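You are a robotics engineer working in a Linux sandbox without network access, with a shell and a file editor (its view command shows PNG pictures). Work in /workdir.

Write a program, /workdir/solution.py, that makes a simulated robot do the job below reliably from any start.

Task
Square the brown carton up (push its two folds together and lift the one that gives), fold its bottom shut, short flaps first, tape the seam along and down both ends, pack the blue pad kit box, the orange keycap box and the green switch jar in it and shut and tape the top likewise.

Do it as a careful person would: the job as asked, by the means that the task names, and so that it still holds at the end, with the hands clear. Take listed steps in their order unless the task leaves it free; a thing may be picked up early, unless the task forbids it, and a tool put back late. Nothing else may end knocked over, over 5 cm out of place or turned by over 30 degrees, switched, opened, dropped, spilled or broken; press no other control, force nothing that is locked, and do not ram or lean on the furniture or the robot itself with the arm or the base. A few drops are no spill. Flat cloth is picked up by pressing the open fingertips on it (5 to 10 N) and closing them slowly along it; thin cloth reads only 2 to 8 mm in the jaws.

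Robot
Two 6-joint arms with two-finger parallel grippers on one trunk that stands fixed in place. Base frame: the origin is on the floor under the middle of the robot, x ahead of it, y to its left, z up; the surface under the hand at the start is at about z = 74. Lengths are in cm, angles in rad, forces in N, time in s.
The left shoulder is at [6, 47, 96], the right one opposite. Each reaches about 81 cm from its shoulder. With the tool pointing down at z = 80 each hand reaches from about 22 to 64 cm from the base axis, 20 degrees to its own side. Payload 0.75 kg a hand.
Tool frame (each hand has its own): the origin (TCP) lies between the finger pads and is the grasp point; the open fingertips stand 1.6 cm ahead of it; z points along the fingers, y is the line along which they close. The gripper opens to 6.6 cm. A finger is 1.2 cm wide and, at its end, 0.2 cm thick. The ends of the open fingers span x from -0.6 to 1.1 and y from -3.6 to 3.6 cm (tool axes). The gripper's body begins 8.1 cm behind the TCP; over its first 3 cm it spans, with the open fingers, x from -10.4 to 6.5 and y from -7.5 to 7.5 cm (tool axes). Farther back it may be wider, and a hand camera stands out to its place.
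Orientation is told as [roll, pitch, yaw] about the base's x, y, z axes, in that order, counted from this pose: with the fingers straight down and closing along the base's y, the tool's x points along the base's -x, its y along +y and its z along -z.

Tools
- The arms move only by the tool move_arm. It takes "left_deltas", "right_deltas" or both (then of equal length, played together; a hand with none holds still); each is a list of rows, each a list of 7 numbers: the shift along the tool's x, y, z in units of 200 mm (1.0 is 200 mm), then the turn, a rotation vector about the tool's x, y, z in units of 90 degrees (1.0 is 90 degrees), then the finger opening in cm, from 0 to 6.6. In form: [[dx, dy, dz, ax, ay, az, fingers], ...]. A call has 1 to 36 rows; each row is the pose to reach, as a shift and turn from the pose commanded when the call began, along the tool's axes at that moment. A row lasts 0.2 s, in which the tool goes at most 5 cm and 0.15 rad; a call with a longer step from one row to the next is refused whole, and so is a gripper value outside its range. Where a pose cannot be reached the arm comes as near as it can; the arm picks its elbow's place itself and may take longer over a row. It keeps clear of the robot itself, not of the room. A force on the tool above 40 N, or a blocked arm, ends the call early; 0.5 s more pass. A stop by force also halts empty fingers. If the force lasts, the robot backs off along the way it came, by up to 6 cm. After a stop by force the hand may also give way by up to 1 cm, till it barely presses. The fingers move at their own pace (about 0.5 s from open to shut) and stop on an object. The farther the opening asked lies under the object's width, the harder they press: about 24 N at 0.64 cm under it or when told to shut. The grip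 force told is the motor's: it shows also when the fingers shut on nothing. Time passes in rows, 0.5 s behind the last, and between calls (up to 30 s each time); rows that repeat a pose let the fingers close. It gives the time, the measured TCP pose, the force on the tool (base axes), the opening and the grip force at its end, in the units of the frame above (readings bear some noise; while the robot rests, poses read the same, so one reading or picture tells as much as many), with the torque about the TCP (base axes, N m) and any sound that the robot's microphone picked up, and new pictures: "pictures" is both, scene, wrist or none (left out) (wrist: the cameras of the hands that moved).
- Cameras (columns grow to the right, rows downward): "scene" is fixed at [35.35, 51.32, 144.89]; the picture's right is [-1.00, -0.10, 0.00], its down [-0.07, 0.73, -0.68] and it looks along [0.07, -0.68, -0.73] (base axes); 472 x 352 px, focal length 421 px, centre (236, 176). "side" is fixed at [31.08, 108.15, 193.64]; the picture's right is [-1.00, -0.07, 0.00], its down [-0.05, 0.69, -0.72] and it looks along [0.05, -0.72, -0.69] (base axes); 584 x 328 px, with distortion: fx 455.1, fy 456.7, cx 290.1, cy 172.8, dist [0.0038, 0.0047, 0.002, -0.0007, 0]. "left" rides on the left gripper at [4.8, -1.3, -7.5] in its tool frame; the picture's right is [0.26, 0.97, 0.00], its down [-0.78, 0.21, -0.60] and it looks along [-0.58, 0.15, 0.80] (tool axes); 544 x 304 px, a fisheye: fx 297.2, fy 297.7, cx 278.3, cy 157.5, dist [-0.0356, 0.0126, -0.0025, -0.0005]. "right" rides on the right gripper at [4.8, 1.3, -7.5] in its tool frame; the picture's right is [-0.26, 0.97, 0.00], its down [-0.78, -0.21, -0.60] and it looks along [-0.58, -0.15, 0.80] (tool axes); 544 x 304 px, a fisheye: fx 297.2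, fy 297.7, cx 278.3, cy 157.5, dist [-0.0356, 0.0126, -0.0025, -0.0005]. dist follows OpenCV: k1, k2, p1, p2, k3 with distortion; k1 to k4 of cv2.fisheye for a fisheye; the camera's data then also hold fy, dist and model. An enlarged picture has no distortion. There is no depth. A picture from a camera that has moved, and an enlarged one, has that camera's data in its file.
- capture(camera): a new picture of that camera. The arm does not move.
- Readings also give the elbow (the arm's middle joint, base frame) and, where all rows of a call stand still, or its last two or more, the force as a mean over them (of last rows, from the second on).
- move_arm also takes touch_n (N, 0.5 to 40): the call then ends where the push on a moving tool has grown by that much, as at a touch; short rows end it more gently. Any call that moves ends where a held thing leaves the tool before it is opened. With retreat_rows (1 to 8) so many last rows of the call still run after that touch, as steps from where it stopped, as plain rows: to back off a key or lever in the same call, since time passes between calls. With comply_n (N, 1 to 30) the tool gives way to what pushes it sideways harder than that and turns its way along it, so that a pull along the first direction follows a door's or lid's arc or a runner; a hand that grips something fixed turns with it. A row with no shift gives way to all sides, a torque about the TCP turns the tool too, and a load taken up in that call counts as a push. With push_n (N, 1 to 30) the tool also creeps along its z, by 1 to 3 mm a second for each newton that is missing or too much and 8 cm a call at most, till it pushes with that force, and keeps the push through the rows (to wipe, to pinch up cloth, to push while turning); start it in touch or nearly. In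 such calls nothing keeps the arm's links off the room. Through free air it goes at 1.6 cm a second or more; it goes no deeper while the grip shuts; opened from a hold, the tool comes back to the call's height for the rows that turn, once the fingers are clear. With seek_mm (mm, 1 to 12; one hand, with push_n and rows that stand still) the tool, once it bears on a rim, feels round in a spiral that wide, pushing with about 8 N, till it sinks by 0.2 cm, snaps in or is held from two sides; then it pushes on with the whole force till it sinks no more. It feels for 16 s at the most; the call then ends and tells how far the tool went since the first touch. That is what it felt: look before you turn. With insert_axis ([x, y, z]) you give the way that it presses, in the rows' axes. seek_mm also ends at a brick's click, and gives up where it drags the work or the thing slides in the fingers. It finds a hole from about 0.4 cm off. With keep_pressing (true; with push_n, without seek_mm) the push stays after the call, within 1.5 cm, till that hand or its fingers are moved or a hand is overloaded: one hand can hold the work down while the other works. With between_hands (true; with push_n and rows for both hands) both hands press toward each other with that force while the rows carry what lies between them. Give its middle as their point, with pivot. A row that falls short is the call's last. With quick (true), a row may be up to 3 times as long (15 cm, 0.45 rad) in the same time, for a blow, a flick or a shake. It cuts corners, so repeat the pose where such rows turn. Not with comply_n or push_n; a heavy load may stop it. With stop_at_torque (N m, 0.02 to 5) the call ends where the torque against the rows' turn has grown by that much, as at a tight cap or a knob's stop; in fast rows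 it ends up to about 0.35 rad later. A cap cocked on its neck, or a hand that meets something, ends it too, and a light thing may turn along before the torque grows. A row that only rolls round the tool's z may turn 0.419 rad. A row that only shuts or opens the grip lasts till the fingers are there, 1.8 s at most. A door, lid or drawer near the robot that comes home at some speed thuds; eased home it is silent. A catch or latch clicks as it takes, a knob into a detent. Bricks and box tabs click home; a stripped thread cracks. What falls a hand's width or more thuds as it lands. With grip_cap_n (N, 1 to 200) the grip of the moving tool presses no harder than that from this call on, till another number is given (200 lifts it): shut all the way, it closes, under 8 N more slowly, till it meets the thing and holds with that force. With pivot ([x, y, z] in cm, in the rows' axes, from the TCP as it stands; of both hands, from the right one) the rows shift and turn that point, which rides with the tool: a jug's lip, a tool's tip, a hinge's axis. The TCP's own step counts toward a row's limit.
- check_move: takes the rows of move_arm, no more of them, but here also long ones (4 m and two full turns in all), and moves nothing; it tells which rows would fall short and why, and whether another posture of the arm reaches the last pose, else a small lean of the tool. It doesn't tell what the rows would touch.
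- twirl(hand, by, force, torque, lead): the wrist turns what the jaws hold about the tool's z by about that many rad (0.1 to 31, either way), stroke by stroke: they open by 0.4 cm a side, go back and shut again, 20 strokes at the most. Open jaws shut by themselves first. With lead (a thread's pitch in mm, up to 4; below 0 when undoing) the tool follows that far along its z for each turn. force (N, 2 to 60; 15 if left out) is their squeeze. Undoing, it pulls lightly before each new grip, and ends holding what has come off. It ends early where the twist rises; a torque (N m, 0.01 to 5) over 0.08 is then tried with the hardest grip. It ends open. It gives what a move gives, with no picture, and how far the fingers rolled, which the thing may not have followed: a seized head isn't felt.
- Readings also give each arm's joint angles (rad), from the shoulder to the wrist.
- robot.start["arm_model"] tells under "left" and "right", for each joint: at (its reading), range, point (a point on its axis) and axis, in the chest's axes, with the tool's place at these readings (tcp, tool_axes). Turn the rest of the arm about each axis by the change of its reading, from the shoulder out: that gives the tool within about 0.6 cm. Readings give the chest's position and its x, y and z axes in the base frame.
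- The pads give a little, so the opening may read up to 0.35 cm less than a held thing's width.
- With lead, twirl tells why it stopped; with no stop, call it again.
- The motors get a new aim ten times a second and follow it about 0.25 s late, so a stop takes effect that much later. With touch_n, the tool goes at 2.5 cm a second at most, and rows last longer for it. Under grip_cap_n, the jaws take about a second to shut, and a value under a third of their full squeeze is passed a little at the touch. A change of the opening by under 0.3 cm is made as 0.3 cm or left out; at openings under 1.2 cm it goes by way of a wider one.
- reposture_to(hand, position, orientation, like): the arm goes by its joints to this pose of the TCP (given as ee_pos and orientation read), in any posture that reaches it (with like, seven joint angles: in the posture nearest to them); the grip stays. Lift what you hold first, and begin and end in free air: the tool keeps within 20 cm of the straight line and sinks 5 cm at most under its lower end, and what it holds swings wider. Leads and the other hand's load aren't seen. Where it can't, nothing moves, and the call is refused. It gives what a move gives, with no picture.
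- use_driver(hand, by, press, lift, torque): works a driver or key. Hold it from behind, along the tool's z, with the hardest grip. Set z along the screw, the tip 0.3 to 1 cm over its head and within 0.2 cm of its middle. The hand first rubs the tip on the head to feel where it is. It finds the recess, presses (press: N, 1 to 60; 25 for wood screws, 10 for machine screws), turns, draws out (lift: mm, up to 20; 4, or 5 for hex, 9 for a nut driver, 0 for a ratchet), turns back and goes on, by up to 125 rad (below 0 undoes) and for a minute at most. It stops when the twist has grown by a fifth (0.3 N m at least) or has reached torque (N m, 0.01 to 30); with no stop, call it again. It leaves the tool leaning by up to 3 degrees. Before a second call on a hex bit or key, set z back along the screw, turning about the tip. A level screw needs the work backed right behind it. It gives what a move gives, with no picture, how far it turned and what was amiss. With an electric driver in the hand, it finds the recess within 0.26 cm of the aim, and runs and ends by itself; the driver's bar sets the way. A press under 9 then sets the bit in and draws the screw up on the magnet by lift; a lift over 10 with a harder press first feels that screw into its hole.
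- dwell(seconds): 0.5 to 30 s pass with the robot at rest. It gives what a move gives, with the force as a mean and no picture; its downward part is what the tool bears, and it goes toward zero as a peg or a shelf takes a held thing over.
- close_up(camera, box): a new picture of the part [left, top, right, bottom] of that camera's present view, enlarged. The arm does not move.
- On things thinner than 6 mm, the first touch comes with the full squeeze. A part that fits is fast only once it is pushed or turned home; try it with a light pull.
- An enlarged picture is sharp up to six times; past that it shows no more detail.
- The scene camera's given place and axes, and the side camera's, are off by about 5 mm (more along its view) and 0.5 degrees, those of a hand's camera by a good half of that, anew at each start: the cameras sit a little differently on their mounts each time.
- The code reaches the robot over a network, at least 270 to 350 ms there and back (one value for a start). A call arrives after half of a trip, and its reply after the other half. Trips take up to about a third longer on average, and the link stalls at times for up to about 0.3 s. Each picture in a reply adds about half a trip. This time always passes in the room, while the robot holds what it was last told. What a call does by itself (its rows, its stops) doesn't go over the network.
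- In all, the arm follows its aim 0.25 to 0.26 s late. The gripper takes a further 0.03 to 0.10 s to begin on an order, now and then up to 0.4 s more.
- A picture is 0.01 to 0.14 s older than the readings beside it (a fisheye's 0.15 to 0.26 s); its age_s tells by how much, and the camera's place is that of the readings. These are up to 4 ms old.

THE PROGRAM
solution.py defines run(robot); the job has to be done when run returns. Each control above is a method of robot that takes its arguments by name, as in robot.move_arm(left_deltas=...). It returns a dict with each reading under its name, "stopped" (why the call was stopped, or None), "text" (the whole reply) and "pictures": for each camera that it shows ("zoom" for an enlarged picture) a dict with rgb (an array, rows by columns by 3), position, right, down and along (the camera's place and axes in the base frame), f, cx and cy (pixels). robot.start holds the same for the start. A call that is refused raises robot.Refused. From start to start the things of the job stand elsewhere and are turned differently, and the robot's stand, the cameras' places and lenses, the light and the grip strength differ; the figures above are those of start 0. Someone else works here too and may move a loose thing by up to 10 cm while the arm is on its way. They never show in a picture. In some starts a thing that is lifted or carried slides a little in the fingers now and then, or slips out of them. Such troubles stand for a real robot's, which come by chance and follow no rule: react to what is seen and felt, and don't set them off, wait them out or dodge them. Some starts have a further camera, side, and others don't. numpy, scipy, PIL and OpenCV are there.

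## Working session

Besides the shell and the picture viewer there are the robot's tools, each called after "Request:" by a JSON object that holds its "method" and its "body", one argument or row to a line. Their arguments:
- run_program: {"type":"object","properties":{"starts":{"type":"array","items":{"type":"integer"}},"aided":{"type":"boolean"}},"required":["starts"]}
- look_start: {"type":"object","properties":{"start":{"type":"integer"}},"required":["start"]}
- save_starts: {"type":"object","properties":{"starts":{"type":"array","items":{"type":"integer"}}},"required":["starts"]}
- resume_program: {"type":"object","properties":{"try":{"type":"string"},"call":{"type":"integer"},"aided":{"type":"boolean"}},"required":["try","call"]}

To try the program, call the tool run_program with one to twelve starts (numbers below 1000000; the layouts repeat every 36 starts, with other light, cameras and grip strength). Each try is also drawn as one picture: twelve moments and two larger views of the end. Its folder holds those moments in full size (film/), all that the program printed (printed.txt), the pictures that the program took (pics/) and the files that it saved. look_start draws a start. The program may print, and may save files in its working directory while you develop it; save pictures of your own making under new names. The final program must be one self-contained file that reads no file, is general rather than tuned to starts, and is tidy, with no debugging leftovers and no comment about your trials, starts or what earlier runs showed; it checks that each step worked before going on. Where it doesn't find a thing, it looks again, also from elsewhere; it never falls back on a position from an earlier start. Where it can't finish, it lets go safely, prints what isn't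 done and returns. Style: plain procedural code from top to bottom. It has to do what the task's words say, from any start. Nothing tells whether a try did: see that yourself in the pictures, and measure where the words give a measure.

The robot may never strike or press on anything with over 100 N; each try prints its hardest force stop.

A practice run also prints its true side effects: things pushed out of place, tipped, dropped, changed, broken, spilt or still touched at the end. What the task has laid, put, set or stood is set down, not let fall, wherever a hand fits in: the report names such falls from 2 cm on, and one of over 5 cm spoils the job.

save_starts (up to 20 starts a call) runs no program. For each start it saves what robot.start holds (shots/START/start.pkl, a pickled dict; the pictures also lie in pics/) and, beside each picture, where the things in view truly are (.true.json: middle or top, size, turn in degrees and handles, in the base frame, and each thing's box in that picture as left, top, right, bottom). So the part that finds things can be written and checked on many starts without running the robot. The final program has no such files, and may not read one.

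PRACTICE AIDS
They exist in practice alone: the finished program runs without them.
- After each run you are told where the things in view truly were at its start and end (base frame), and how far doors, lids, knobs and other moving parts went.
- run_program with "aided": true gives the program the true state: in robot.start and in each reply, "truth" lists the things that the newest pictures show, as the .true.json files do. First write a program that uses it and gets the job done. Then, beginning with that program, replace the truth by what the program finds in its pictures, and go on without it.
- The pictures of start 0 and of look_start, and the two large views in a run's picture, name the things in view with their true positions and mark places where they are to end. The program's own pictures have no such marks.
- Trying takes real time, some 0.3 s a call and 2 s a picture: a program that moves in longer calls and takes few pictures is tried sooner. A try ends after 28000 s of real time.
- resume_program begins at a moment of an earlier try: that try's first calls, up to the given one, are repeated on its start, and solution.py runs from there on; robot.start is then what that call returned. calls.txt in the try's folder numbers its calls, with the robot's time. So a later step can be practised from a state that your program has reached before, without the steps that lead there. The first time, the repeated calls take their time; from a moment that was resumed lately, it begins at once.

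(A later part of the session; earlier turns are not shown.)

```bash
cd /workdir && wc -l src/*.py && cat src/a_motion.py
```

```text
   299 src/a_motion.py
   288 src/b_find.py
   148 src/b_truth.py
   246 src/b_vision.py
  1003 src/c_job.py
    38 src/d_main.py
    72 src/devhead.py
    21 src/t_probe.py
    51 src/t_x.py
  2166 total
import cv2
import numpy as np
from scipy.optimize import least_squares
from scipy.spatial import ConvexHull
from scipy.spatial.transform import Rotation as Rot

TABLE = 74.0
OPEN = 6.6
HANDS = ('left', 'right')
SIDE = {'left': 1, 'right': -1}
UP = np.array([0.0, 0.0, 1.0])
DOWN_AXES = np.diag([-1.0, 1.0, -1.0])
LAG = np.array([0.0045, 0.007, 0.008, 0.003, 0.002, 0.002])
LOW = np.array([-3.05, -1.815, 0.035, -3.05, 0.0, -3.05])
HIGH = np.array([3.05, 1.22, 3.1, 3.05, 2.2, 3.05])
REACH = 58.5
HAND_HULL = np.array([(x, y, z) for x in (-6, -11.3) for y in (-2.2, 2.2) for z in (-9.5, -13.8)]
                     + [(x, y, z) for x in (-2, 2) for y in (-7.5, 7.5) for z in (-8.1, -11.3)]
                     + [(6.3, y, z) for y in (-2, 2) for z in (-7.3, -9.4)] + [(0, 0, 1.6)])
LENGTH, WIDTH, WALL, FLAP, BOARD, LID = 22.0, 15.0, 10.1, 7.7, 0.35, 1.0
ITEMS = {'blue pad kit box': (13.0, 5.4, 3.8), 'orange keycap box': (12.0, 4.8, 2.6), 'green switch jar': (5.0, 5.0, 4.5)}
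GUN_GRIP, GUN_ROLL, GUN_ROLLER = np.array([(-5.3, -1.75, 0), (3.55, 0.9, 0), (14.1, -5.0, 0)])
S = {}


class Failed(Exception):
    """A step that could not be done."""


def need(ok, what):
    if not ok:
        raise Failed(what)


# ---------------------------------------------------------------- geometry

def vec(*a):
    return np.array(a, float)


def unit(v):
    v = np.asarray(v, float)
    return v / np.linalg.norm(v)


def at(p, z):
    return vec(p[0], p[1], z)


def sin(deg):
    return np.sin(np.radians(deg))


def cos(deg):
    return np.cos(np.radians(deg))


def tan(deg):
    return np.tan(np.radians(deg))


def way(deg):
    return vec(cos(deg), sin(deg), 0)


def heading(v):
    return np.degrees(np.arctan2(v[1], v[0]))


def wrap(deg, period=360):
    return (deg + period / 2) % period - period / 2


def turn(axis, deg):
    return Rot.from_rotvec(unit(axis) * np.radians(deg)).as_matrix()


def axes(z, x):
    z = unit(z)
    y = unit(np.cross(z, x))
    return np.column_stack([np.cross(y, z), y, z])


def tip(p, r, g=None, y=0.0):
    """The way point that puts the fingers' end, y across from their middle, at p."""
    return p - r @ vec(0.4, y, 1.6), r, g


def blend(a, b, t):
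    return a[0] + t * (b[0] - a[0]), a[1] @ Rot.from_rotvec(t * Rot.from_matrix(a[1].T @ b[1]).as_rotvec()).as_matrix()


def gap(a, b):
    return np.linalg.norm(a[0] - b[0]), Rot.from_matrix(a[1].T @ b[1]).magnitude()


# ---------------------------------------------------------------- arms

def shoulder(hand):
    return vec(6, 47 * SIDE[hand], 96)


def forward(hand, q):
    """The tool's pose at these angles of waist, shoulder, elbow, forearm, wrist and tool."""
    base = Rot.from_euler('Z', -SIDE[hand] * q[0])
    fore = base * Rot.from_euler('Y', q[1] + q[2] - np.pi / 2)
    m = (fore * Rot.from_euler('XYX', [-SIDE[hand] * q[3], q[4], -SIDE[hand] * q[5]])).as_matrix()
    upper = (base * Rot.from_euler('Y', q[1] + 0.196)).apply(vec(0, 0, 30.58))
    return shoulder(hand) + upper + fore.apply(vec(30, 0, 0)) + 20 * m[:, 0], np.column_stack([-m[:, 2], m[:, 1], m[:, 0]])


def stretch(hand, p, r):
    return np.linalg.norm(p - 20 * r[:, 2] - shoulder(hand))


def joints(hand, p, r):
    w = p - 20 * r[:, 2] - shoulder(hand)
    az = np.arctan2(w[1], w[0])
    a, b = 30.58, 30.0
    d = min(np.linalg.norm(w), a + b - 1e-3)
    lean = np.pi / 2 - np.arcsin(unit(w)[2]) - np.arccos((a * a + d * d - b * b) / (2 * a * d))
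    bend = np.pi - np.arccos((a * a + b * b - d * d) / (2 * a * b))
    fore = Rot.from_euler('ZY', [az, lean + bend - np.pi / 2]).as_matrix()
    q = Rot.from_matrix(fore.T @ np.column_stack([r[:, 2], r[:, 1], -r[:, 0]])).as_euler('XYX')
    return vec(-SIDE[hand] * az, lean - 0.196, bend + 0.196, -SIDE[hand] * q[0], q[1], -SIDE[hand] * q[2])


def reachable(hand, p, r, margin=0.1):
    q, hull = joints(hand, p, r), p + HAND_HULL @ r.T
    off_platform = np.all((hull[:, 0] > 21) | (hull[:, 2] > 85))
    return bool(stretch(hand, p, r) <= REACH and off_platform and np.all((q > LOW + margin) & (q < HIGH - margin)))


def within_reach(hand, p, r):
    """The pose, leant toward the arm's shoulder as far as it has to be."""
    axis = np.cross(UP, shoulder(hand) - p)
    return next((p, turn(axis, lean) @ r) for lean in range(0, 41, 2) if stretch(hand, p, turn(axis, lean) @ r) < REACH or lean == 40)


def pose(hand):
    return reading(S['reply'], hand)


def reading(reply, hand):
    return vec(*reply[hand + '_ee_pos']), Rot.from_euler('xyz', reply[hand + '_orientation']).as_matrix() @ DOWN_AXES


def opening(hand):
    return S['reply'][hand + '_opening']


def lead(hand, p, r):
    """The command that brings the soft arm to this pose: each joint is led by the lag of its friction."""
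    q = joints(hand, p, r)
    S['sense'][hand] = np.clip(S['sense'][hand] + (q - joints(hand, *S['aim'][hand])) / 0.003, -1, 1)
    S['aim'][hand] = (p, r)
    a, b = forward(hand, q), forward(hand, q + LAG * S['sense'][hand] + S['bias'][hand])
    S['cmd'][hand] = (p + b[0] - a[0], b[1] @ a[1].T @ r)
    return S['cmd'][hand]


def move(left=None, right=None, step=3.0, spin=0.11, **options):
    """Plays way points (position, axes, opening; None keeps a value) in step; tells why it stopped, if it did."""
    paths = {h: p if isinstance(p, list) else [p] for h, p in zip(HANDS, (left, right)) if p is not None}
    rows = {h: [] for h in paths}
    last = {h: (*S['aim'][h], S['grip'][h]) for h in paths}
    for i in range(max(map(len, paths.values()))):
        goal = {}
        for h, path in paths.items():
            point = (*path[min(i, len(path) - 1)], None)
            goal[h] = tuple(last[h][k] if point[k] is None else point[k] for k in range(3))
        gaps = np.max([gap(last[h], goal[h]) for h in paths], axis=0)
        n = int(max(1, np.ceil(gaps[0] / step - 1e-6), np.ceil(gaps[1] / spin - 1e-6)))
        for h in paths:
            rows[h] += [(*blend(last[h], goal[h], k / n), goal[h][2]) for k in range(1, n + 1)]
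        last = goal
    for i in range(0, max(map(len, rows.values())), 36):
        deltas = {h + '_deltas': [] for h in paths}
        for h in paths:
            p0, r0 = S['cmd'][h]
            for p, r, S['grip'][h] in rows[h][i:i + 36]:
                before, goal = S['cmd'][h], lead(h, p, r)
                p, r = S['cmd'][h] = blend(before, goal, 1 / max(1, *(gap(before, goal) / vec(4.8, 0.146))))
                row = np.r_[r0.T @ (p - p0) / 20, Rot.from_matrix(r0.T @ r).as_rotvec() / (np.pi / 2), S['grip'][h]]
                deltas[h + '_deltas'].append(row.tolist())
        reply = S['reply'] = S['robot'].move_arm(**deltas, **options)
        S['rips'] += reply['text'].count(' rip')
        if reply['stopped'] or 'out of reach' in reply['text']:
            for h in paths:
                S['aim'][h], S['sense'][h] = pose(h), np.zeros(6)
                lead(h, *pose(h))
            return reply['stopped'] or 'out of reach'
    return None


def shifted(hand, by, g=None):
    p, r = S['aim'][hand]
    return p + by, r, g


def fingers(g, hands, **options):
    move(**{h: [(None, None, g)] * 2 for h in hands}, **options)


def wait(seconds):
    while seconds > 0:
        S['reply'] = S['robot'].dwell(seconds=float(np.clip(seconds, 0.5, 30)))
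        seconds -= 30


def swing(hand, p, r, g=None):
    """A path through free air on which the joints turn evenly."""
    a, b = joints(hand, *S['aim'][hand]), joints(hand, p, r)
    return [(*forward(hand, a + t * (b - a)), g) for t in np.linspace(0, 1, 7)[1:]]


def travel(**goals):
    """Goes through free air, and goes on where only the arm's reach has held it back."""
    for _ in range(3):
        stopped = move(**{h: swing(h, *goal) for h, goal in goals.items()}, step=3.8)
        if stopped != 'out of reach' or all(gap(pose(h), goal)[0] < 2 for h, goal in goals.items()):
            break
    return stopped


def reposture(hand, p, r):
    """Goes by the joints; afterwards the commanded pose is known exactly."""
    S['aim'][hand], S['sense'][hand] = (p, r), np.zeros(6)
    p, r = lead(hand, p, r)
    try:
        S['reply'] = S['robot'].reposture_to(hand=hand, position=p.tolist(), like=np.insert(joints(hand, p, r), 2, 0).tolist(),
                                             orientation=Rot.from_matrix(r @ DOWN_AXES).as_euler('xyz').tolist())
    except S['robot'].Refused:
        S['aim'][hand] = pose(hand)
        lead(hand, *pose(hand))


def settle(hands=HANDS):
    """In free air: trims each arm's sag until it rests where it is aimed."""
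    for _ in range(3):
        off = [h for h in hands if gap(pose(h), S['aim'][h])[0] > 0.15]
        if not off:
            return
        for h in off:
            miss = np.clip(joints(h, *S['aim'][h]) - joints(h, *pose(h)), -0.015, 0.015) * vec(1, 1, 1, 0, 1, 0)
            back = miss * S['sense'][h] < 0
            S['bias'][h] = np.clip(S['bias'][h] + np.where(back, 0.5, 0.9) * miss, -0.04, 0.04)
            S['sense'][h] = np.where(back & (abs(miss) > 0.002), np.sign(miss), S['sense'][h])
        move(**{h: (None, None) for h in off})


def held_up(hand):
    """How far the hand is kept above its aim."""
    return pose(hand)[0][2] - S['aim'][hand][0][2]


def bear_down(hands, press, most=3.5):
    """Lowers the hands in small steps until they no longer follow and are kept up by press; tells whether they are."""
    lag = dict.fromkeys(hands, 0.5)
    for _ in range(int(most / 0.25)):
        before = {h: pose(h)[0][2] for h in hands if held_up(h) - lag[h] < press}
        if not before or move(**{h: shifted(h, -0.25 * UP) for h in before}):
            return True
        lag.update({h: held_up(h) for h in before if before[h] - pose(h)[0][2] > 0.13})
    return False


def go_clear(**goals):
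    """Lifts the hands above everything on the table and takes them, open, to these poses."""
    low = {h: within_reach(h, at(S['aim'][h][0], 104), S['aim'][h][1]) for h in goals if S['aim'][h][0][2] < 103}
    if low:
        move(**low)
    travel(**{h: (*goal, OPEN) for h, goal in goals.items()})
    for h in goals:
        reposture(h, *goals[h])


def rest(*hands):
    go_clear(**{h: (vec(27, 30 * SIDE[h] - 3, 108), axes(-UP, way(150 * SIDE[h]))) for h in hands})


def look_pose(hand, eye, target):
    """The pose that has the hand's camera at eye, with the target between its open fingers."""
    place, lens = S['mount'][hand]
    r = axes(target - eye, -UP) @ axes(lens[:, 2] - 0.14 * lens[:, 1], vec(1, 0, 0)).T
    return eye - r @ place, r


def begin(robot):
    S.update(robot=robot, reply=robot.start, cmd={}, aim={}, grip={}, sense={}, mount={}, white={}, items={}, flaws=[], rips=0)
    S['bias'] = dict.fromkeys(HANDS, vec(0, -0.002, -0.006, 0, 0, 0))
    S['error'] = dict.fromkeys(HANDS + ('scene',), np.zeros(6))
    S['doubt'] = dict.fromkeys(HANDS, vec(2.5, 2.5, 2.5, 0.4, 0.4, 0.4)) | {'scene': np.full(6, 0.3)}
    for h in HANDS:
        (p, r), picture = pose(h), robot.start['pictures'][h]
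        S['mount'][h] = (r.T @ (picture['position'] - p), r.T @ np.column_stack([picture[k] for k in ('right', 'down', 'along')]))
    for h in HANDS:
        S['grip'][h] = float(np.clip(opening(h), 0, OPEN))
        reposture(h, pose(h)[0], DOWN_AXES)
```

```bash
cd /workdir && sed -n 1,420p src/c_job.py
```

```text
# ---------------------------------------------------------------- looking round

PACK_PITCH = 16
PACK_LEANS = [(PACK_PITCH, 0)]
ANY_LEANS = [(pitch, tilt) for tilt in (0, 8, -8, 14, -14) for pitch in (0, 10, -10, 20, -20, 30, -30, 40, -40)]
GUN_STOP = 36.0
FLIP_ROLL = {'left': 10, 'right': 35}
UPRIGHT, SPREAD, CREASED, SHUT = np.array([(0, 0, 0, 0), (0, 0, -30, -30), (90, 90, 50, 50), (90, 90, 90, 90)])


def work_place(end, nearest=35):
    """Where the carton stands while that end is shut: its middle, its seam's direction and the height of its top."""
    x = max(nearest, min(S['edge'] + 7.5, 36), S['edge'] + 5.5)
    if end == 'bottom':
        return vec(x, -6 + 0.5 * (x - 35), TABLE), way(-14 - 1.7 * (x - 35)), TABLE + FLAP + WALL + BOARD
    return vec(x, -2.5, TABLE), way(-14 - 0.8 * (x - 35)), TABLE + WALL + 2 * BOARD + 0.1


def look_at(c, height):
    """Both hands' cameras look down at a place from either side."""
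    eyes = {h: vec(np.clip(c[0] - 20, 14, 24), SIDE[h] * max(SIDE[h] * c[1] + 19, 8), TABLE + 39.5 + 0.8 * height) for h in HANDS}
    go_clear(**{h: look_pose(h, eyes[h], at(c, TABLE + height)) for h in HANDS})
    return look('left', 'right', 'scene')


def find_tube(c, u=None):
    """The lying carton: its front wall's middle, its direction and the angle at its left fold; and the views of it."""
    for shift in vec((0, -5, 0), (5, -9, 0), (-3, 2, 0)):
        views = look_at(c + shift, 3)
        yaws, search = (range(-130, -49, 8), 22) if u is None else (heading(u) + np.arange(-16, 17, 8), 8)
        x, share, errors = see_tube(views, c, yaws, search)
        told_tube(x, share)  #dev
        if share > 0.5:
            learn(views, errors)
            break
        u = None
    need(share > 0.3, 'the lying carton is not found')
    return at(x, TABLE), way(x[2]), x[3], views


def find_standing(c, f, top, *states):
    """The standing carton, its flaps being about as in one of these states: its place, direction and flap angles; and the views of it."""
    for shift, search, spins in ((0, 6, [0]), (3, 12, [0]), (-3, 16, [0, 45, 90, -45])):
        views = look_at(c + shift * f, top - TABLE - 5)
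        fits = [see_standing(views, c, turn(UP, spin) @ f, flaps, 0 if top > TABLE + WALL + FLAP else 90, search) for flaps in states for spin in spins]
        x, share, errors = best_fit(views, standing, BROWN, fits)
        told_standing(x, share)  #dev
        if share > 0.45:
            learn(views, errors)
            S['carton'] = x
            return at(x, TABLE), way(x[2]), x[4:8], list(map(corrected, views, errors))
    raise Failed('the carton does not stand as it should')


def find_item(name, views=()):
    """Looks for a thing in these views, then where it last lay, then all over the table."""
    seen = next(filter(None, (spot_item(view, name) for view in views)), None)
    last = [S['items'][name][0]] if name in S['items'] else []
    for p in last + [vec(x, y, TABLE) for x, y in ((38, 18), (54, 16), (42, 34), (54, 0), (32, 6))]:
        if not seen:
            go_clear(left=look_pose('left', vec(np.clip(p[0] - 16, 18, 36), max(p[1], 10) + 8, TABLE + 36), p))
            seen = spot_item(*look('left'), name)
    need(seen, f'the {name} is not found')
    told_item(name, seen)  #dev
    S['items'][name] = seen


def find_gun(views=()):
    """Looks for the tape gun in these views, then where it last lay, then all over the table's right side."""
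    seen = next(filter(None, map(spot_gun, views)), None)
    last = [S['home'][0]] if 'home' in S else []
    for p in last + [vec(x, y, TABLE) for x, y in ((44, -52), (56, -44), (40, -34))]:
        if not seen:
            go_clear(right=look_pose('right', vec(p[0] - 16, p[1] + 3, TABLE + 36), p))
            seen = spot_gun(*look('right'))
    need(seen, 'the tape gun is not found')
    told_gun(seen)  #dev
    return seen


def survey():
    """Finds the carton, the things to pack, the tape gun and the free part of the table."""
    c, u, angle, views = find_tube(vec(41, -9, TABLE))
    views = views[:2]
    for eyes in ({'left': ((21, 27, 120), (42, 10)), 'right': ((24, -40, 118), (46, -46))},
                 {'left': ((24, 36, 120), (44, 28)), 'right': ((22, -18, 118), (33, -18))}):
        go_clear(**{h: look_pose(h, vec(*eye), at(target, TABLE)) for h, (eye, target) in eyes.items()})
        views += look(*HANDS)
    for name in ITEMS:
        find_item(name, views[2::2])
    S['home'] = find_gun(views[3:4])
    bare = bare_table(views)
    S['edge'] = table_edge(bare)
    log('edge', S['edge'], EDGES[int(os.getcwd().split('start')[-1]) % 36])  #dev
    S['free'] = bare | (clearance([item_outline(*item) for item in S['items'].values()] + [outline(c, u, -11, 26, -13, 13)]) < 3.5)
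    S['free'][:int(2 * S['edge'])] = 0
    return c, u


# ---------------------------------------------------------------- the three things to pack

def hover(tcp, r, height):
    """Above a grasp, and so far back that the hand's camera keeps the thing in view."""
    return tcp + height / r[2, 2] * r[:, 2] + 0.35 * (height - 3.4) * unit(at(r[:, 0], 0)), r


def off_carton(tcp, r):
    """Whether the hand, coming down to this pose, passes the spread flaps of the carton that is being packed."""
    place, f, _ = work_place('top')
    hull = tcp + HAND_HULL @ r.T - place
    return np.all((hull @ np.cross(UP, f) > 14) | (abs(hull @ f) > 14.5))


def item_grasps(p, along, size, leans):
    """The poses of the left hand that take the thing across its width, the most natural first."""
    length, width, height = size
    natural = heading(shoulder('left') - p)
    ways = [heading(along), heading(along) + 180] if length > width else natural + np.arange(0, 360, 30)
    for pitch, tilt in leans:
        for az in sorted(ways, key=lambda a: abs(wrap(a - natural))):
            r = turn(way(az), tilt) @ axes(-UP - tan(pitch) * way(az), way(az))
            depth, ahead = (2.3, 1.3) if length > width else (1.8, 0.2)
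            tcp = tip(at(p, TABLE + max(height - depth, 0.7)) - ahead * pitch / PACK_PITCH * way(az), r)[0]
            if reachable('left', tcp, r) and reachable('left', tcp + 8 * UP, r):
                yield tcp, r


def packable(p, along, size):
    return any(off_carton(*grasp) for grasp in item_grasps(p, along, size, PACK_LEANS))


def holding(name):
    return -0.7 < opening('left') - S['items'][name][2][1] < 0.4


def take_item(name, leans):
    """Looks again and again on the way down, grips the thing and lifts it; gives the grasp, or None if it has to be tried anew."""
    p, along, size = S['items'][name]
    grasps = sorted(item_grasps(p, along, size, leans), key=lambda grasp: 'carton' in S and not off_carton(*grasp))
    if not grasps:
        return None
    tcp, r = grasps[0]
    go_clear(left=within_reach('left', at(hover(tcp, r, 8)[0], 99), r))
    for height, slack in ((8, 3), (3.4, 1.3)):
        move(left=within_reach('left', *hover(tcp, r, height)))
        settle(['left'])
        seen = see_item(*look('left'), name, [p], [heading(along)], [size], 3)
        told_item(name, seen)  #dev
        if not seen or np.linalg.norm(seen[0] - p) > slack:
            move(left=within_reach('left', *hover(tcp, r, 10)))
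            return None
        m = turn(UP, wrap(heading(seen[1]) - heading(along), 180) * (size[0] > size[1]))
        tcp, r, p, along = seen[0] + m @ (tcp - p), m @ r, seen[0], m @ along
        S['items'][name] = (p, along, size)
    move(left=[hover(tcp, r, 3.2), (tcp, r)], step=1.2)
    if held_up('left') < 1:
        fingers(0, ['left'], grip_cap_n=12)
        move(left=(tcp + 1.5 * UP, r), step=1)
    st('took ' + name[:4], ['left'])  #dev
    if holding(name):
        return tcp, r
    move(left=(tcp + 0.3 * UP, r) if opening('left') < 6 else (None, None))
    fingers(OPEN, ['left'], grip_cap_n=200)
    return None


def outline(c, u, a0, a1, b0, b1):
    n = np.cross(UP, u)
    return np.array([(c + a * u + b * n)[:2] for a, b in ((a0, b0), (a1, b0), (a1, b1), (a0, b1))])


def item_outline(p, along, size, more=0.0):
    a, b = size[0] / 2, size[1] / 2 + more
    return outline(p, along, -a, a, -b, b)


def clearance(shapes, free=1):
    """A map, two cells to the cm, of the distance from these outlines (below zero inside them) and from what is not free."""
    free = np.ones((200, 300), np.uint8) * free
    for shape in shapes:
        cv2.fillConvexPoly(free, cv2.convexHull(np.round((shape + (0, 75))[:, ::-1] * 2).astype(np.int32)), 0)
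    return (cv2.distanceTransform(free, cv2.DIST_L2, 5) - cv2.distanceTransform(1 - free, cv2.DIST_L2, 5)) / 2


def least(field, shape):
    t = np.linspace(0, 1, 8)[:, None, None]
    cells = np.round((shape * t + np.roll(shape, 1, 0) * (1 - t) + (0, 75)).reshape(-1, 2) * 2).astype(int)
    return field[np.clip(cells[:, 0], 0, 199), np.clip(cells[:, 1], 0, 299)].min()


def work_room(c, u, goal):
    """The outlines that the carton and the hands will sweep."""
    right = way(-90)
    zones = [np.vstack([outline(c, u, -11.5, 26.5, -13, 13), outline(goal, right, -11.5, 26.5, -13, 13)]),
             outline(goal, right, -17, 26, -13.5, 13.5), outline(goal, right, -26.5, 0, -6.5, 0.5)]
    for place, f, _ in map(work_place, ('bottom', 'top')):
        zones += [outline(place, f, -15, 19, -10, 10), outline(place, f, -3.5, 3.5, 0, 23)]
    return zones + [outline(place, f, -17, 17, 0, 17.5)]


def better_spots(name, zones, carton):
    """Free spots, the best first, for a thing that lies in these zones or cannot be packed from where it is; none if it may stay."""
    needed, (p, along, size) = clearance(zones), S['items'][name]
    now = least(needed, item_outline(p, along, size)) if packable(p, along, size) else -99
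    taken = clearance([item_outline(*item, 0.5) for other, item in S['items'].items() if other != name] + [carton], S['free'])
    spots = []
    for q in [vec(x, y, TABLE) for x in range(24, 60) for y in range(8, 44) if now < -0.5]:
        for direction in map(way, (0, 45, 90, 135) if size[0] > size[1] else [0]):
            room = least(taken, item_outline(q, direction, size, 1.0))
            free = least(needed, item_outline(q, direction, size)) if room > 1 else now
            if free > now + 1:
                far = max(np.linalg.norm((q - shoulder('left'))[:2]) - 53, 0)
                spots.append((min(free, 2) + 0.5 * min(room, 2.5) - 0.3 * far - 0.02 * np.linalg.norm(q - p), q, direction))
    return [spot[1:] for spot in sorted(spots, key=lambda spot: -spot[0])]


def placings(item, grasp, spots):
    """The poses within reach that set the held thing down on one of these spots, so that it can be packed from there."""
    (p, along, size), (tcp, r) = item, grasp
    for spot, direction in spots:
        if packable(spot, direction, size):
            turns = [turn(UP, heading(direction) - heading(along) + k) for k in range(0, 360, 180 if size[0] > size[1] else 30)]
            for end, m in sorted(((spot + m @ (tcp - p), m @ r) for m in turns), key=lambda e: abs(joints('left', *e)[5])):
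                if reachable('left', end, m) and reachable('left', end + 6 * UP, m) and ('carton' not in S or off_carton(end, m)):
                    yield end, m


def set_aside(name, spots):
    """Carries a thing to one of these spots, or back if the way is blocked, and looks where it lies."""
    if not any(packable(*spot, S['items'][name][2]) for spot in spots):
        return log('no spot', name[:4], S['items'][name][0]) if spots else None  #dev
        #final return
    grasp = take_item(name, ANY_LEANS)
    if grasp:
        (p, along, size), (tcp, r) = S['items'][name], grasp
        goals = next(placings(S['items'][name], grasp, spots), grasp), grasp
        log('aside', name[:4], p[:2], goals[0][0][:2])  #dev
        move(left=(tcp + 6 * UP, r), step=2)
        for end, m in goals:
            if holding(name) and not (travel(left=(end + 6 * UP, m)) or move(left=(end + 2.5 * UP, m), step=2)):
                break
        if holding(name):
            settle(['left'])
            move(left=(end - 0.2 * UP, m), step=1)
        end, m = pose('left')
        S['items'][name] = (at(end + m @ r.T @ (p - tcp), TABLE), way(heading(m @ r.T @ along)), size)
        fingers(OPEN, ['left'], grip_cap_n=200)
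        move(left=within_reach('left', end + 10 * UP, m))
    find_item(name)


def clear_room(zones, carton):
    for name in list(ITEMS) * 4:
        set_aside(name, better_spots(name, zones, carton))


def put_in(name, grasp, c, f):
    """Lowers the thing across the carton onto its floor, the hand leaning so that it clears the walls."""
    l, (tcp, r) = np.cross(UP, f), grasp
    width = S['items'][name][2][1]
    end = {'blue pad kit box': -1, 'orange keycap box': 1}.get(name, 0)
    inside = r.T @ (S['items'][name][0] - tcp)
    m = turn(l, -17 * end) @ axes(-UP - tan(PACK_PITCH) * l, l)
    foot = at(c, TABLE + 2 * BOARD) + (end * (4 + width / 2) * f + width / 2 * sin(17) * UP if end else -2 * l - BOARD * UP)

    def carry(height, inward=3.0):
        return within_reach('left', foot + height * UP - end * inward * f - m @ inside, m)

    move(left=[(tcp + 8 * UP, r), within_reach('left', at(tcp, 98), r)])
    if holding(name):
        travel(left=carry(20))
    if holding(name):
        move(left=carry(16), step=1.5)
        settle(['left'])
        move(left=[carry(10), carry(3), carry(1.2), carry(1.2, 0)], step=1.2)
        st('in', ['left']); DEV.get('zoom') and (told_in(c, f), zoom('in', c + 9 * UP, 16), shot('in', 'left'))  #dev
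        move(left=carry(-0.2, 0), step=0.6)
        st('down', ['left']); DEV.get('zoom') and told_in(c, f)  #dev
        fingers(min(OPEN, width + 1.2), ['left'], grip_cap_n=200)
        DEV.get('zoom') and (told_in(c, f), zoom('open', c + 9 * UP, 16))  #dev
        move(left=[shifted('left', 3 * UP - 1.2 * end * f), carry(10, 2), carry(19, 2)], step=2)
    fingers(OPEN, ['left'], grip_cap_n=200)


def pack(c, f, top):
    """Packs the things one by one, each until it shows inside the carton; gives the carton's place and flap angles."""
    c, f, flaps, views = find_standing(c, f, top, SPREAD)
    for name in ITEMS:
        for _ in range(6):
            find_item(name)
            set_aside(name, better_spots(name, [outline(c, f, -17, 17, -17, 16)], outline(c, f, -12, 12, -12, 12)))
            grasp = take_item(name, PACK_LEANS)
            if grasp:
                put_in(name, grasp, c, f)
                c, f, flaps, views = find_standing(c, f, top, SPREAD)
                told_packed(c, f)  #dev
                if shows_inside(views, c, f, name):
                    del S['items'][name]
                    break
        need(name not in S['items'], f'the {name} is not packed')
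        mark('packed')  #dev
    return c, f, flaps


# ---------------------------------------------------------------- squaring the carton

def squaring_place(gun, nose):
    """Where the flat carton has to lie so that the right hand, leaning at its fold, keeps off the tape gun."""
    roll, handle = (gun + turn(UP, heading(nose)) @ p for p in (GUN_ROLL, vec(-10, -0.75, 0)))
    x = max(np.clip(roll[0] - 5.5, 37, 39), S['edge'] + 9)
    return vec(x, max(-9, roll[1] + (38 if roll[0] > 40 else 46), min(handle[1] + 42, -2)), TABLE)


def finger_on(hand, p, spot):
    """The pose that has the shut fingers' end at p, leaning as far as it takes to reach spot."""
    out = at(spot - shoulder(hand), 0)
    lean = np.clip(3 * (np.linalg.norm(out) - 50) + 0.75 * (spot[2] - TABLE), 0, 24)
    return tip(p, axes(tan(lean) * unit(out) - UP, SIDE[hand] * np.cross(out, UP)), 0)


def drag(c, u, goal, yaw, spots, top, above, press):
    """Presses the fingertips on these spots of the carton and slides it to goal, turning it by yaw."""
    def touch(hand, t, z):
        return finger_on(hand, at(c + t * (goal - c) + turn(UP, heading(u) + t * yaw) @ spots[hand], z), c + turn(UP, heading(u)) @ spots[hand] + (top - TABLE) * UP)

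    travel(**{h: touch(h, 0, top + above) for h in spots})
    settle(spots)
    move(**{h: touch(h, 0, top + 1.6) for h in spots}, step=0.8)
    bear_down(spots, press)
    st('press', spots)  #dev
    z = {h: (S['aim'][h][0] + S['aim'][h][1] @ vec(0.4, 0, 1.6))[2] for h in spots}
    move(**{h: [touch(h, t, z[h]) for t in (0.25, 0.5, 0.75, 1)] for h in spots}, step=1)
    st('dragged', spots)  #dev
    move(**{h: shifted(h, np.clip(at(S['aim'][h][0] - pose(h)[0], 0), -1, 1)) for h in spots}, step=0.5)
    move(**{h: [(*pose(h), 0), (pose(h)[0] + 8 * UP, pose(h)[1], 0)] for h in spots})


def drag_flat(c, u, goal, angle):
    """Slides the flat carton until it lies square before the robot at goal; or, out of the left hand's reach, half way there."""
    spots, yaw = {'left': vec(-7, -8, 0), 'right': vec(20, -5, 0)}, wrap(-90 - heading(u))
    spot = c + turn(UP, heading(u)) @ spots['left']
    if not reachable('left', *finger_on('left', spot, spot)[:2], 0.03):
        spots, yaw, goal = {'right': vec(7.5, 0, 0) - 3 * turn(UP, -heading(u)) @ unit(c - goal)}, 0, c + 8 * unit(goal - c)
    drag(c, u, goal, yaw, spots, TABLE + 2 * BOARD, 6.3 + WIDTH * sin(angle), 0.35)
    return goal, turn(UP, yaw) @ u


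def fold_stop(c, u, push, height, lean=32, g=0.0):
    """The left hand's pose with its fingertips at the left fold."""
    n = np.cross(UP, u)
    r = axes(tan(lean) * u - UP, -n)
    return tip(c - 3 * n + (push - LENGTH / 2) * u + (height + g * sin(lean)) * UP, r, g, np.sign(r[2, 1]) * g / 2)


def right_fold(c, u, angle, push, press):
    return c - 3 * np.cross(UP, u) + (LENGTH / 2 + (WIDTH - press) * cos(angle) - push) * u + (BOARD + (WIDTH - press) * sin(angle)) * UP


def pop_open(c, u, fork, prop):
    """Pushes the two folds together and lifts the right one. Each hand's lower finger is a foot that sets how high the other meets the fold."""
    r = axes(-tan(29) * u - UP, -np.cross(UP, u))
    lift = dict.fromkeys(HANDS, 0.0)

    def stop(push, height, lean=32):
        return fold_stop(c, u, push, height + lift['left'], lean, prop)

    def forked(p):
        return tip(p + lift['right'] * UP, r, fork, np.sign(r[2, 1]) * (fork / 2 + 0.2))

    def edge(out, height):
        return forked(right_fold(c, u, 0, -out, 0) + (height + fork / 2 + 0.2 - BOARD) * UP)

    def lever(*steps):
        """Gives the distance that is left between the hands."""
        move(left=[stop(min(p, 1.5), -0.2, np.clip(a - 10, 32, 43)) for a, p in steps], right=[forked(right_fold(c, u, a, p, a / 200)) for a, p in steps], step=0.7)
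        return gap(pose('left'), pose('right'))[0]

    travel(left=stop(-2, 7), right=edge(2, 7))
    settle()
    move(left=stop(-2, 1.6), right=edge(2, 1.6), step=0.8)
    bear_down(HANDS, 0.42)
    table = {h: pose(h)[0][2] for h in HANDS}
    lift.update(left=table['left'] - stop(0, 0)[0][2], right=table['right'] - edge(0, 0)[0][2])
    log('lift', np.round(list(lift.values()), 2).tolist(), fork, prop)  #dev
    low = dict.fromkeys(HANDS, 0.15)
    move(left=stop(-2, 0.8), right=edge(2, 0.8))
    for out in (1.9, 1.6, 1.2, 0.8, 0.3, -0.3):
        move(left=stop(-out, low['left']), right=edge(out, low['right']), step=0.5)
        for h in HANDS:
            hover = pose(h)[0][2] - table[h]
            low[h] += 0.15 if hover < 0.03 and out > 0.5 else min(0.14 - hover, 0)
    log('hover', [round(pose(h)[0][2] - table[h], 2) for h in HANDS], 'span', round(gap(pose('left'), pose('right'))[0], 2))  #dev
    move(left=[stop(p, low['left'] - 0.1) for p in (0.7, 1.1, 1.4, 1.7)], step=0.3,
         right=[edge(-0.9, low['right']), edge(-1.3, 1.7), edge(-1.9, 1.7), edge(-2.5, 1.7)])
    given = lever((14, 2.2)) - lever((22, 1.7), (35, 1.0))
    log('given', round(given, 2)); st('35'); note('35')  #dev
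    if given > 0.6:
        lever((50, 0.5), (65, 0.3), (80, 0.3), (90, 0.2), (75, 0), (60, 0), (45, -0.3), (32, -1))
    else:
        lever((22, 1.2), (8, 1.0), (3, 0))
    move(left=shifted('left', -2 * u + 2 * UP), right=shifted('right', 3 * u + UP), step=0.8)


def bend_square(c, u, angle):
    """With the left fold stopped, the right hand goes astride the raised fold and bends the walls so far past square that they stay square."""
    r = axes(-tan(35) * u - UP, -np.cross(UP, u))

    def astride(deg, push=0.0, press=0.0):
        g, back = np.interp(deg, (55, 90), (3.2, 4.5)), 3.35 - 2.2 * max(tan(deg - 90), 0)
        return tip(right_fold(c, u, deg, push, press) - back * u + BOARD * UP, r, g, np.sign(r[2, 1]) * g / 2)

    def clear(deg, push, rise=0.6):
        p, _, g = astride(deg, push)
        return p + rise * UP, r, g

    travel(left=fold_stop(c, u, -2, 7), right=clear(angle, -4, 5))
    settle()
    move(left=fold_stop(c, u, -2, 1.6), right=clear(angle, -4, 1), step=0.8)
```

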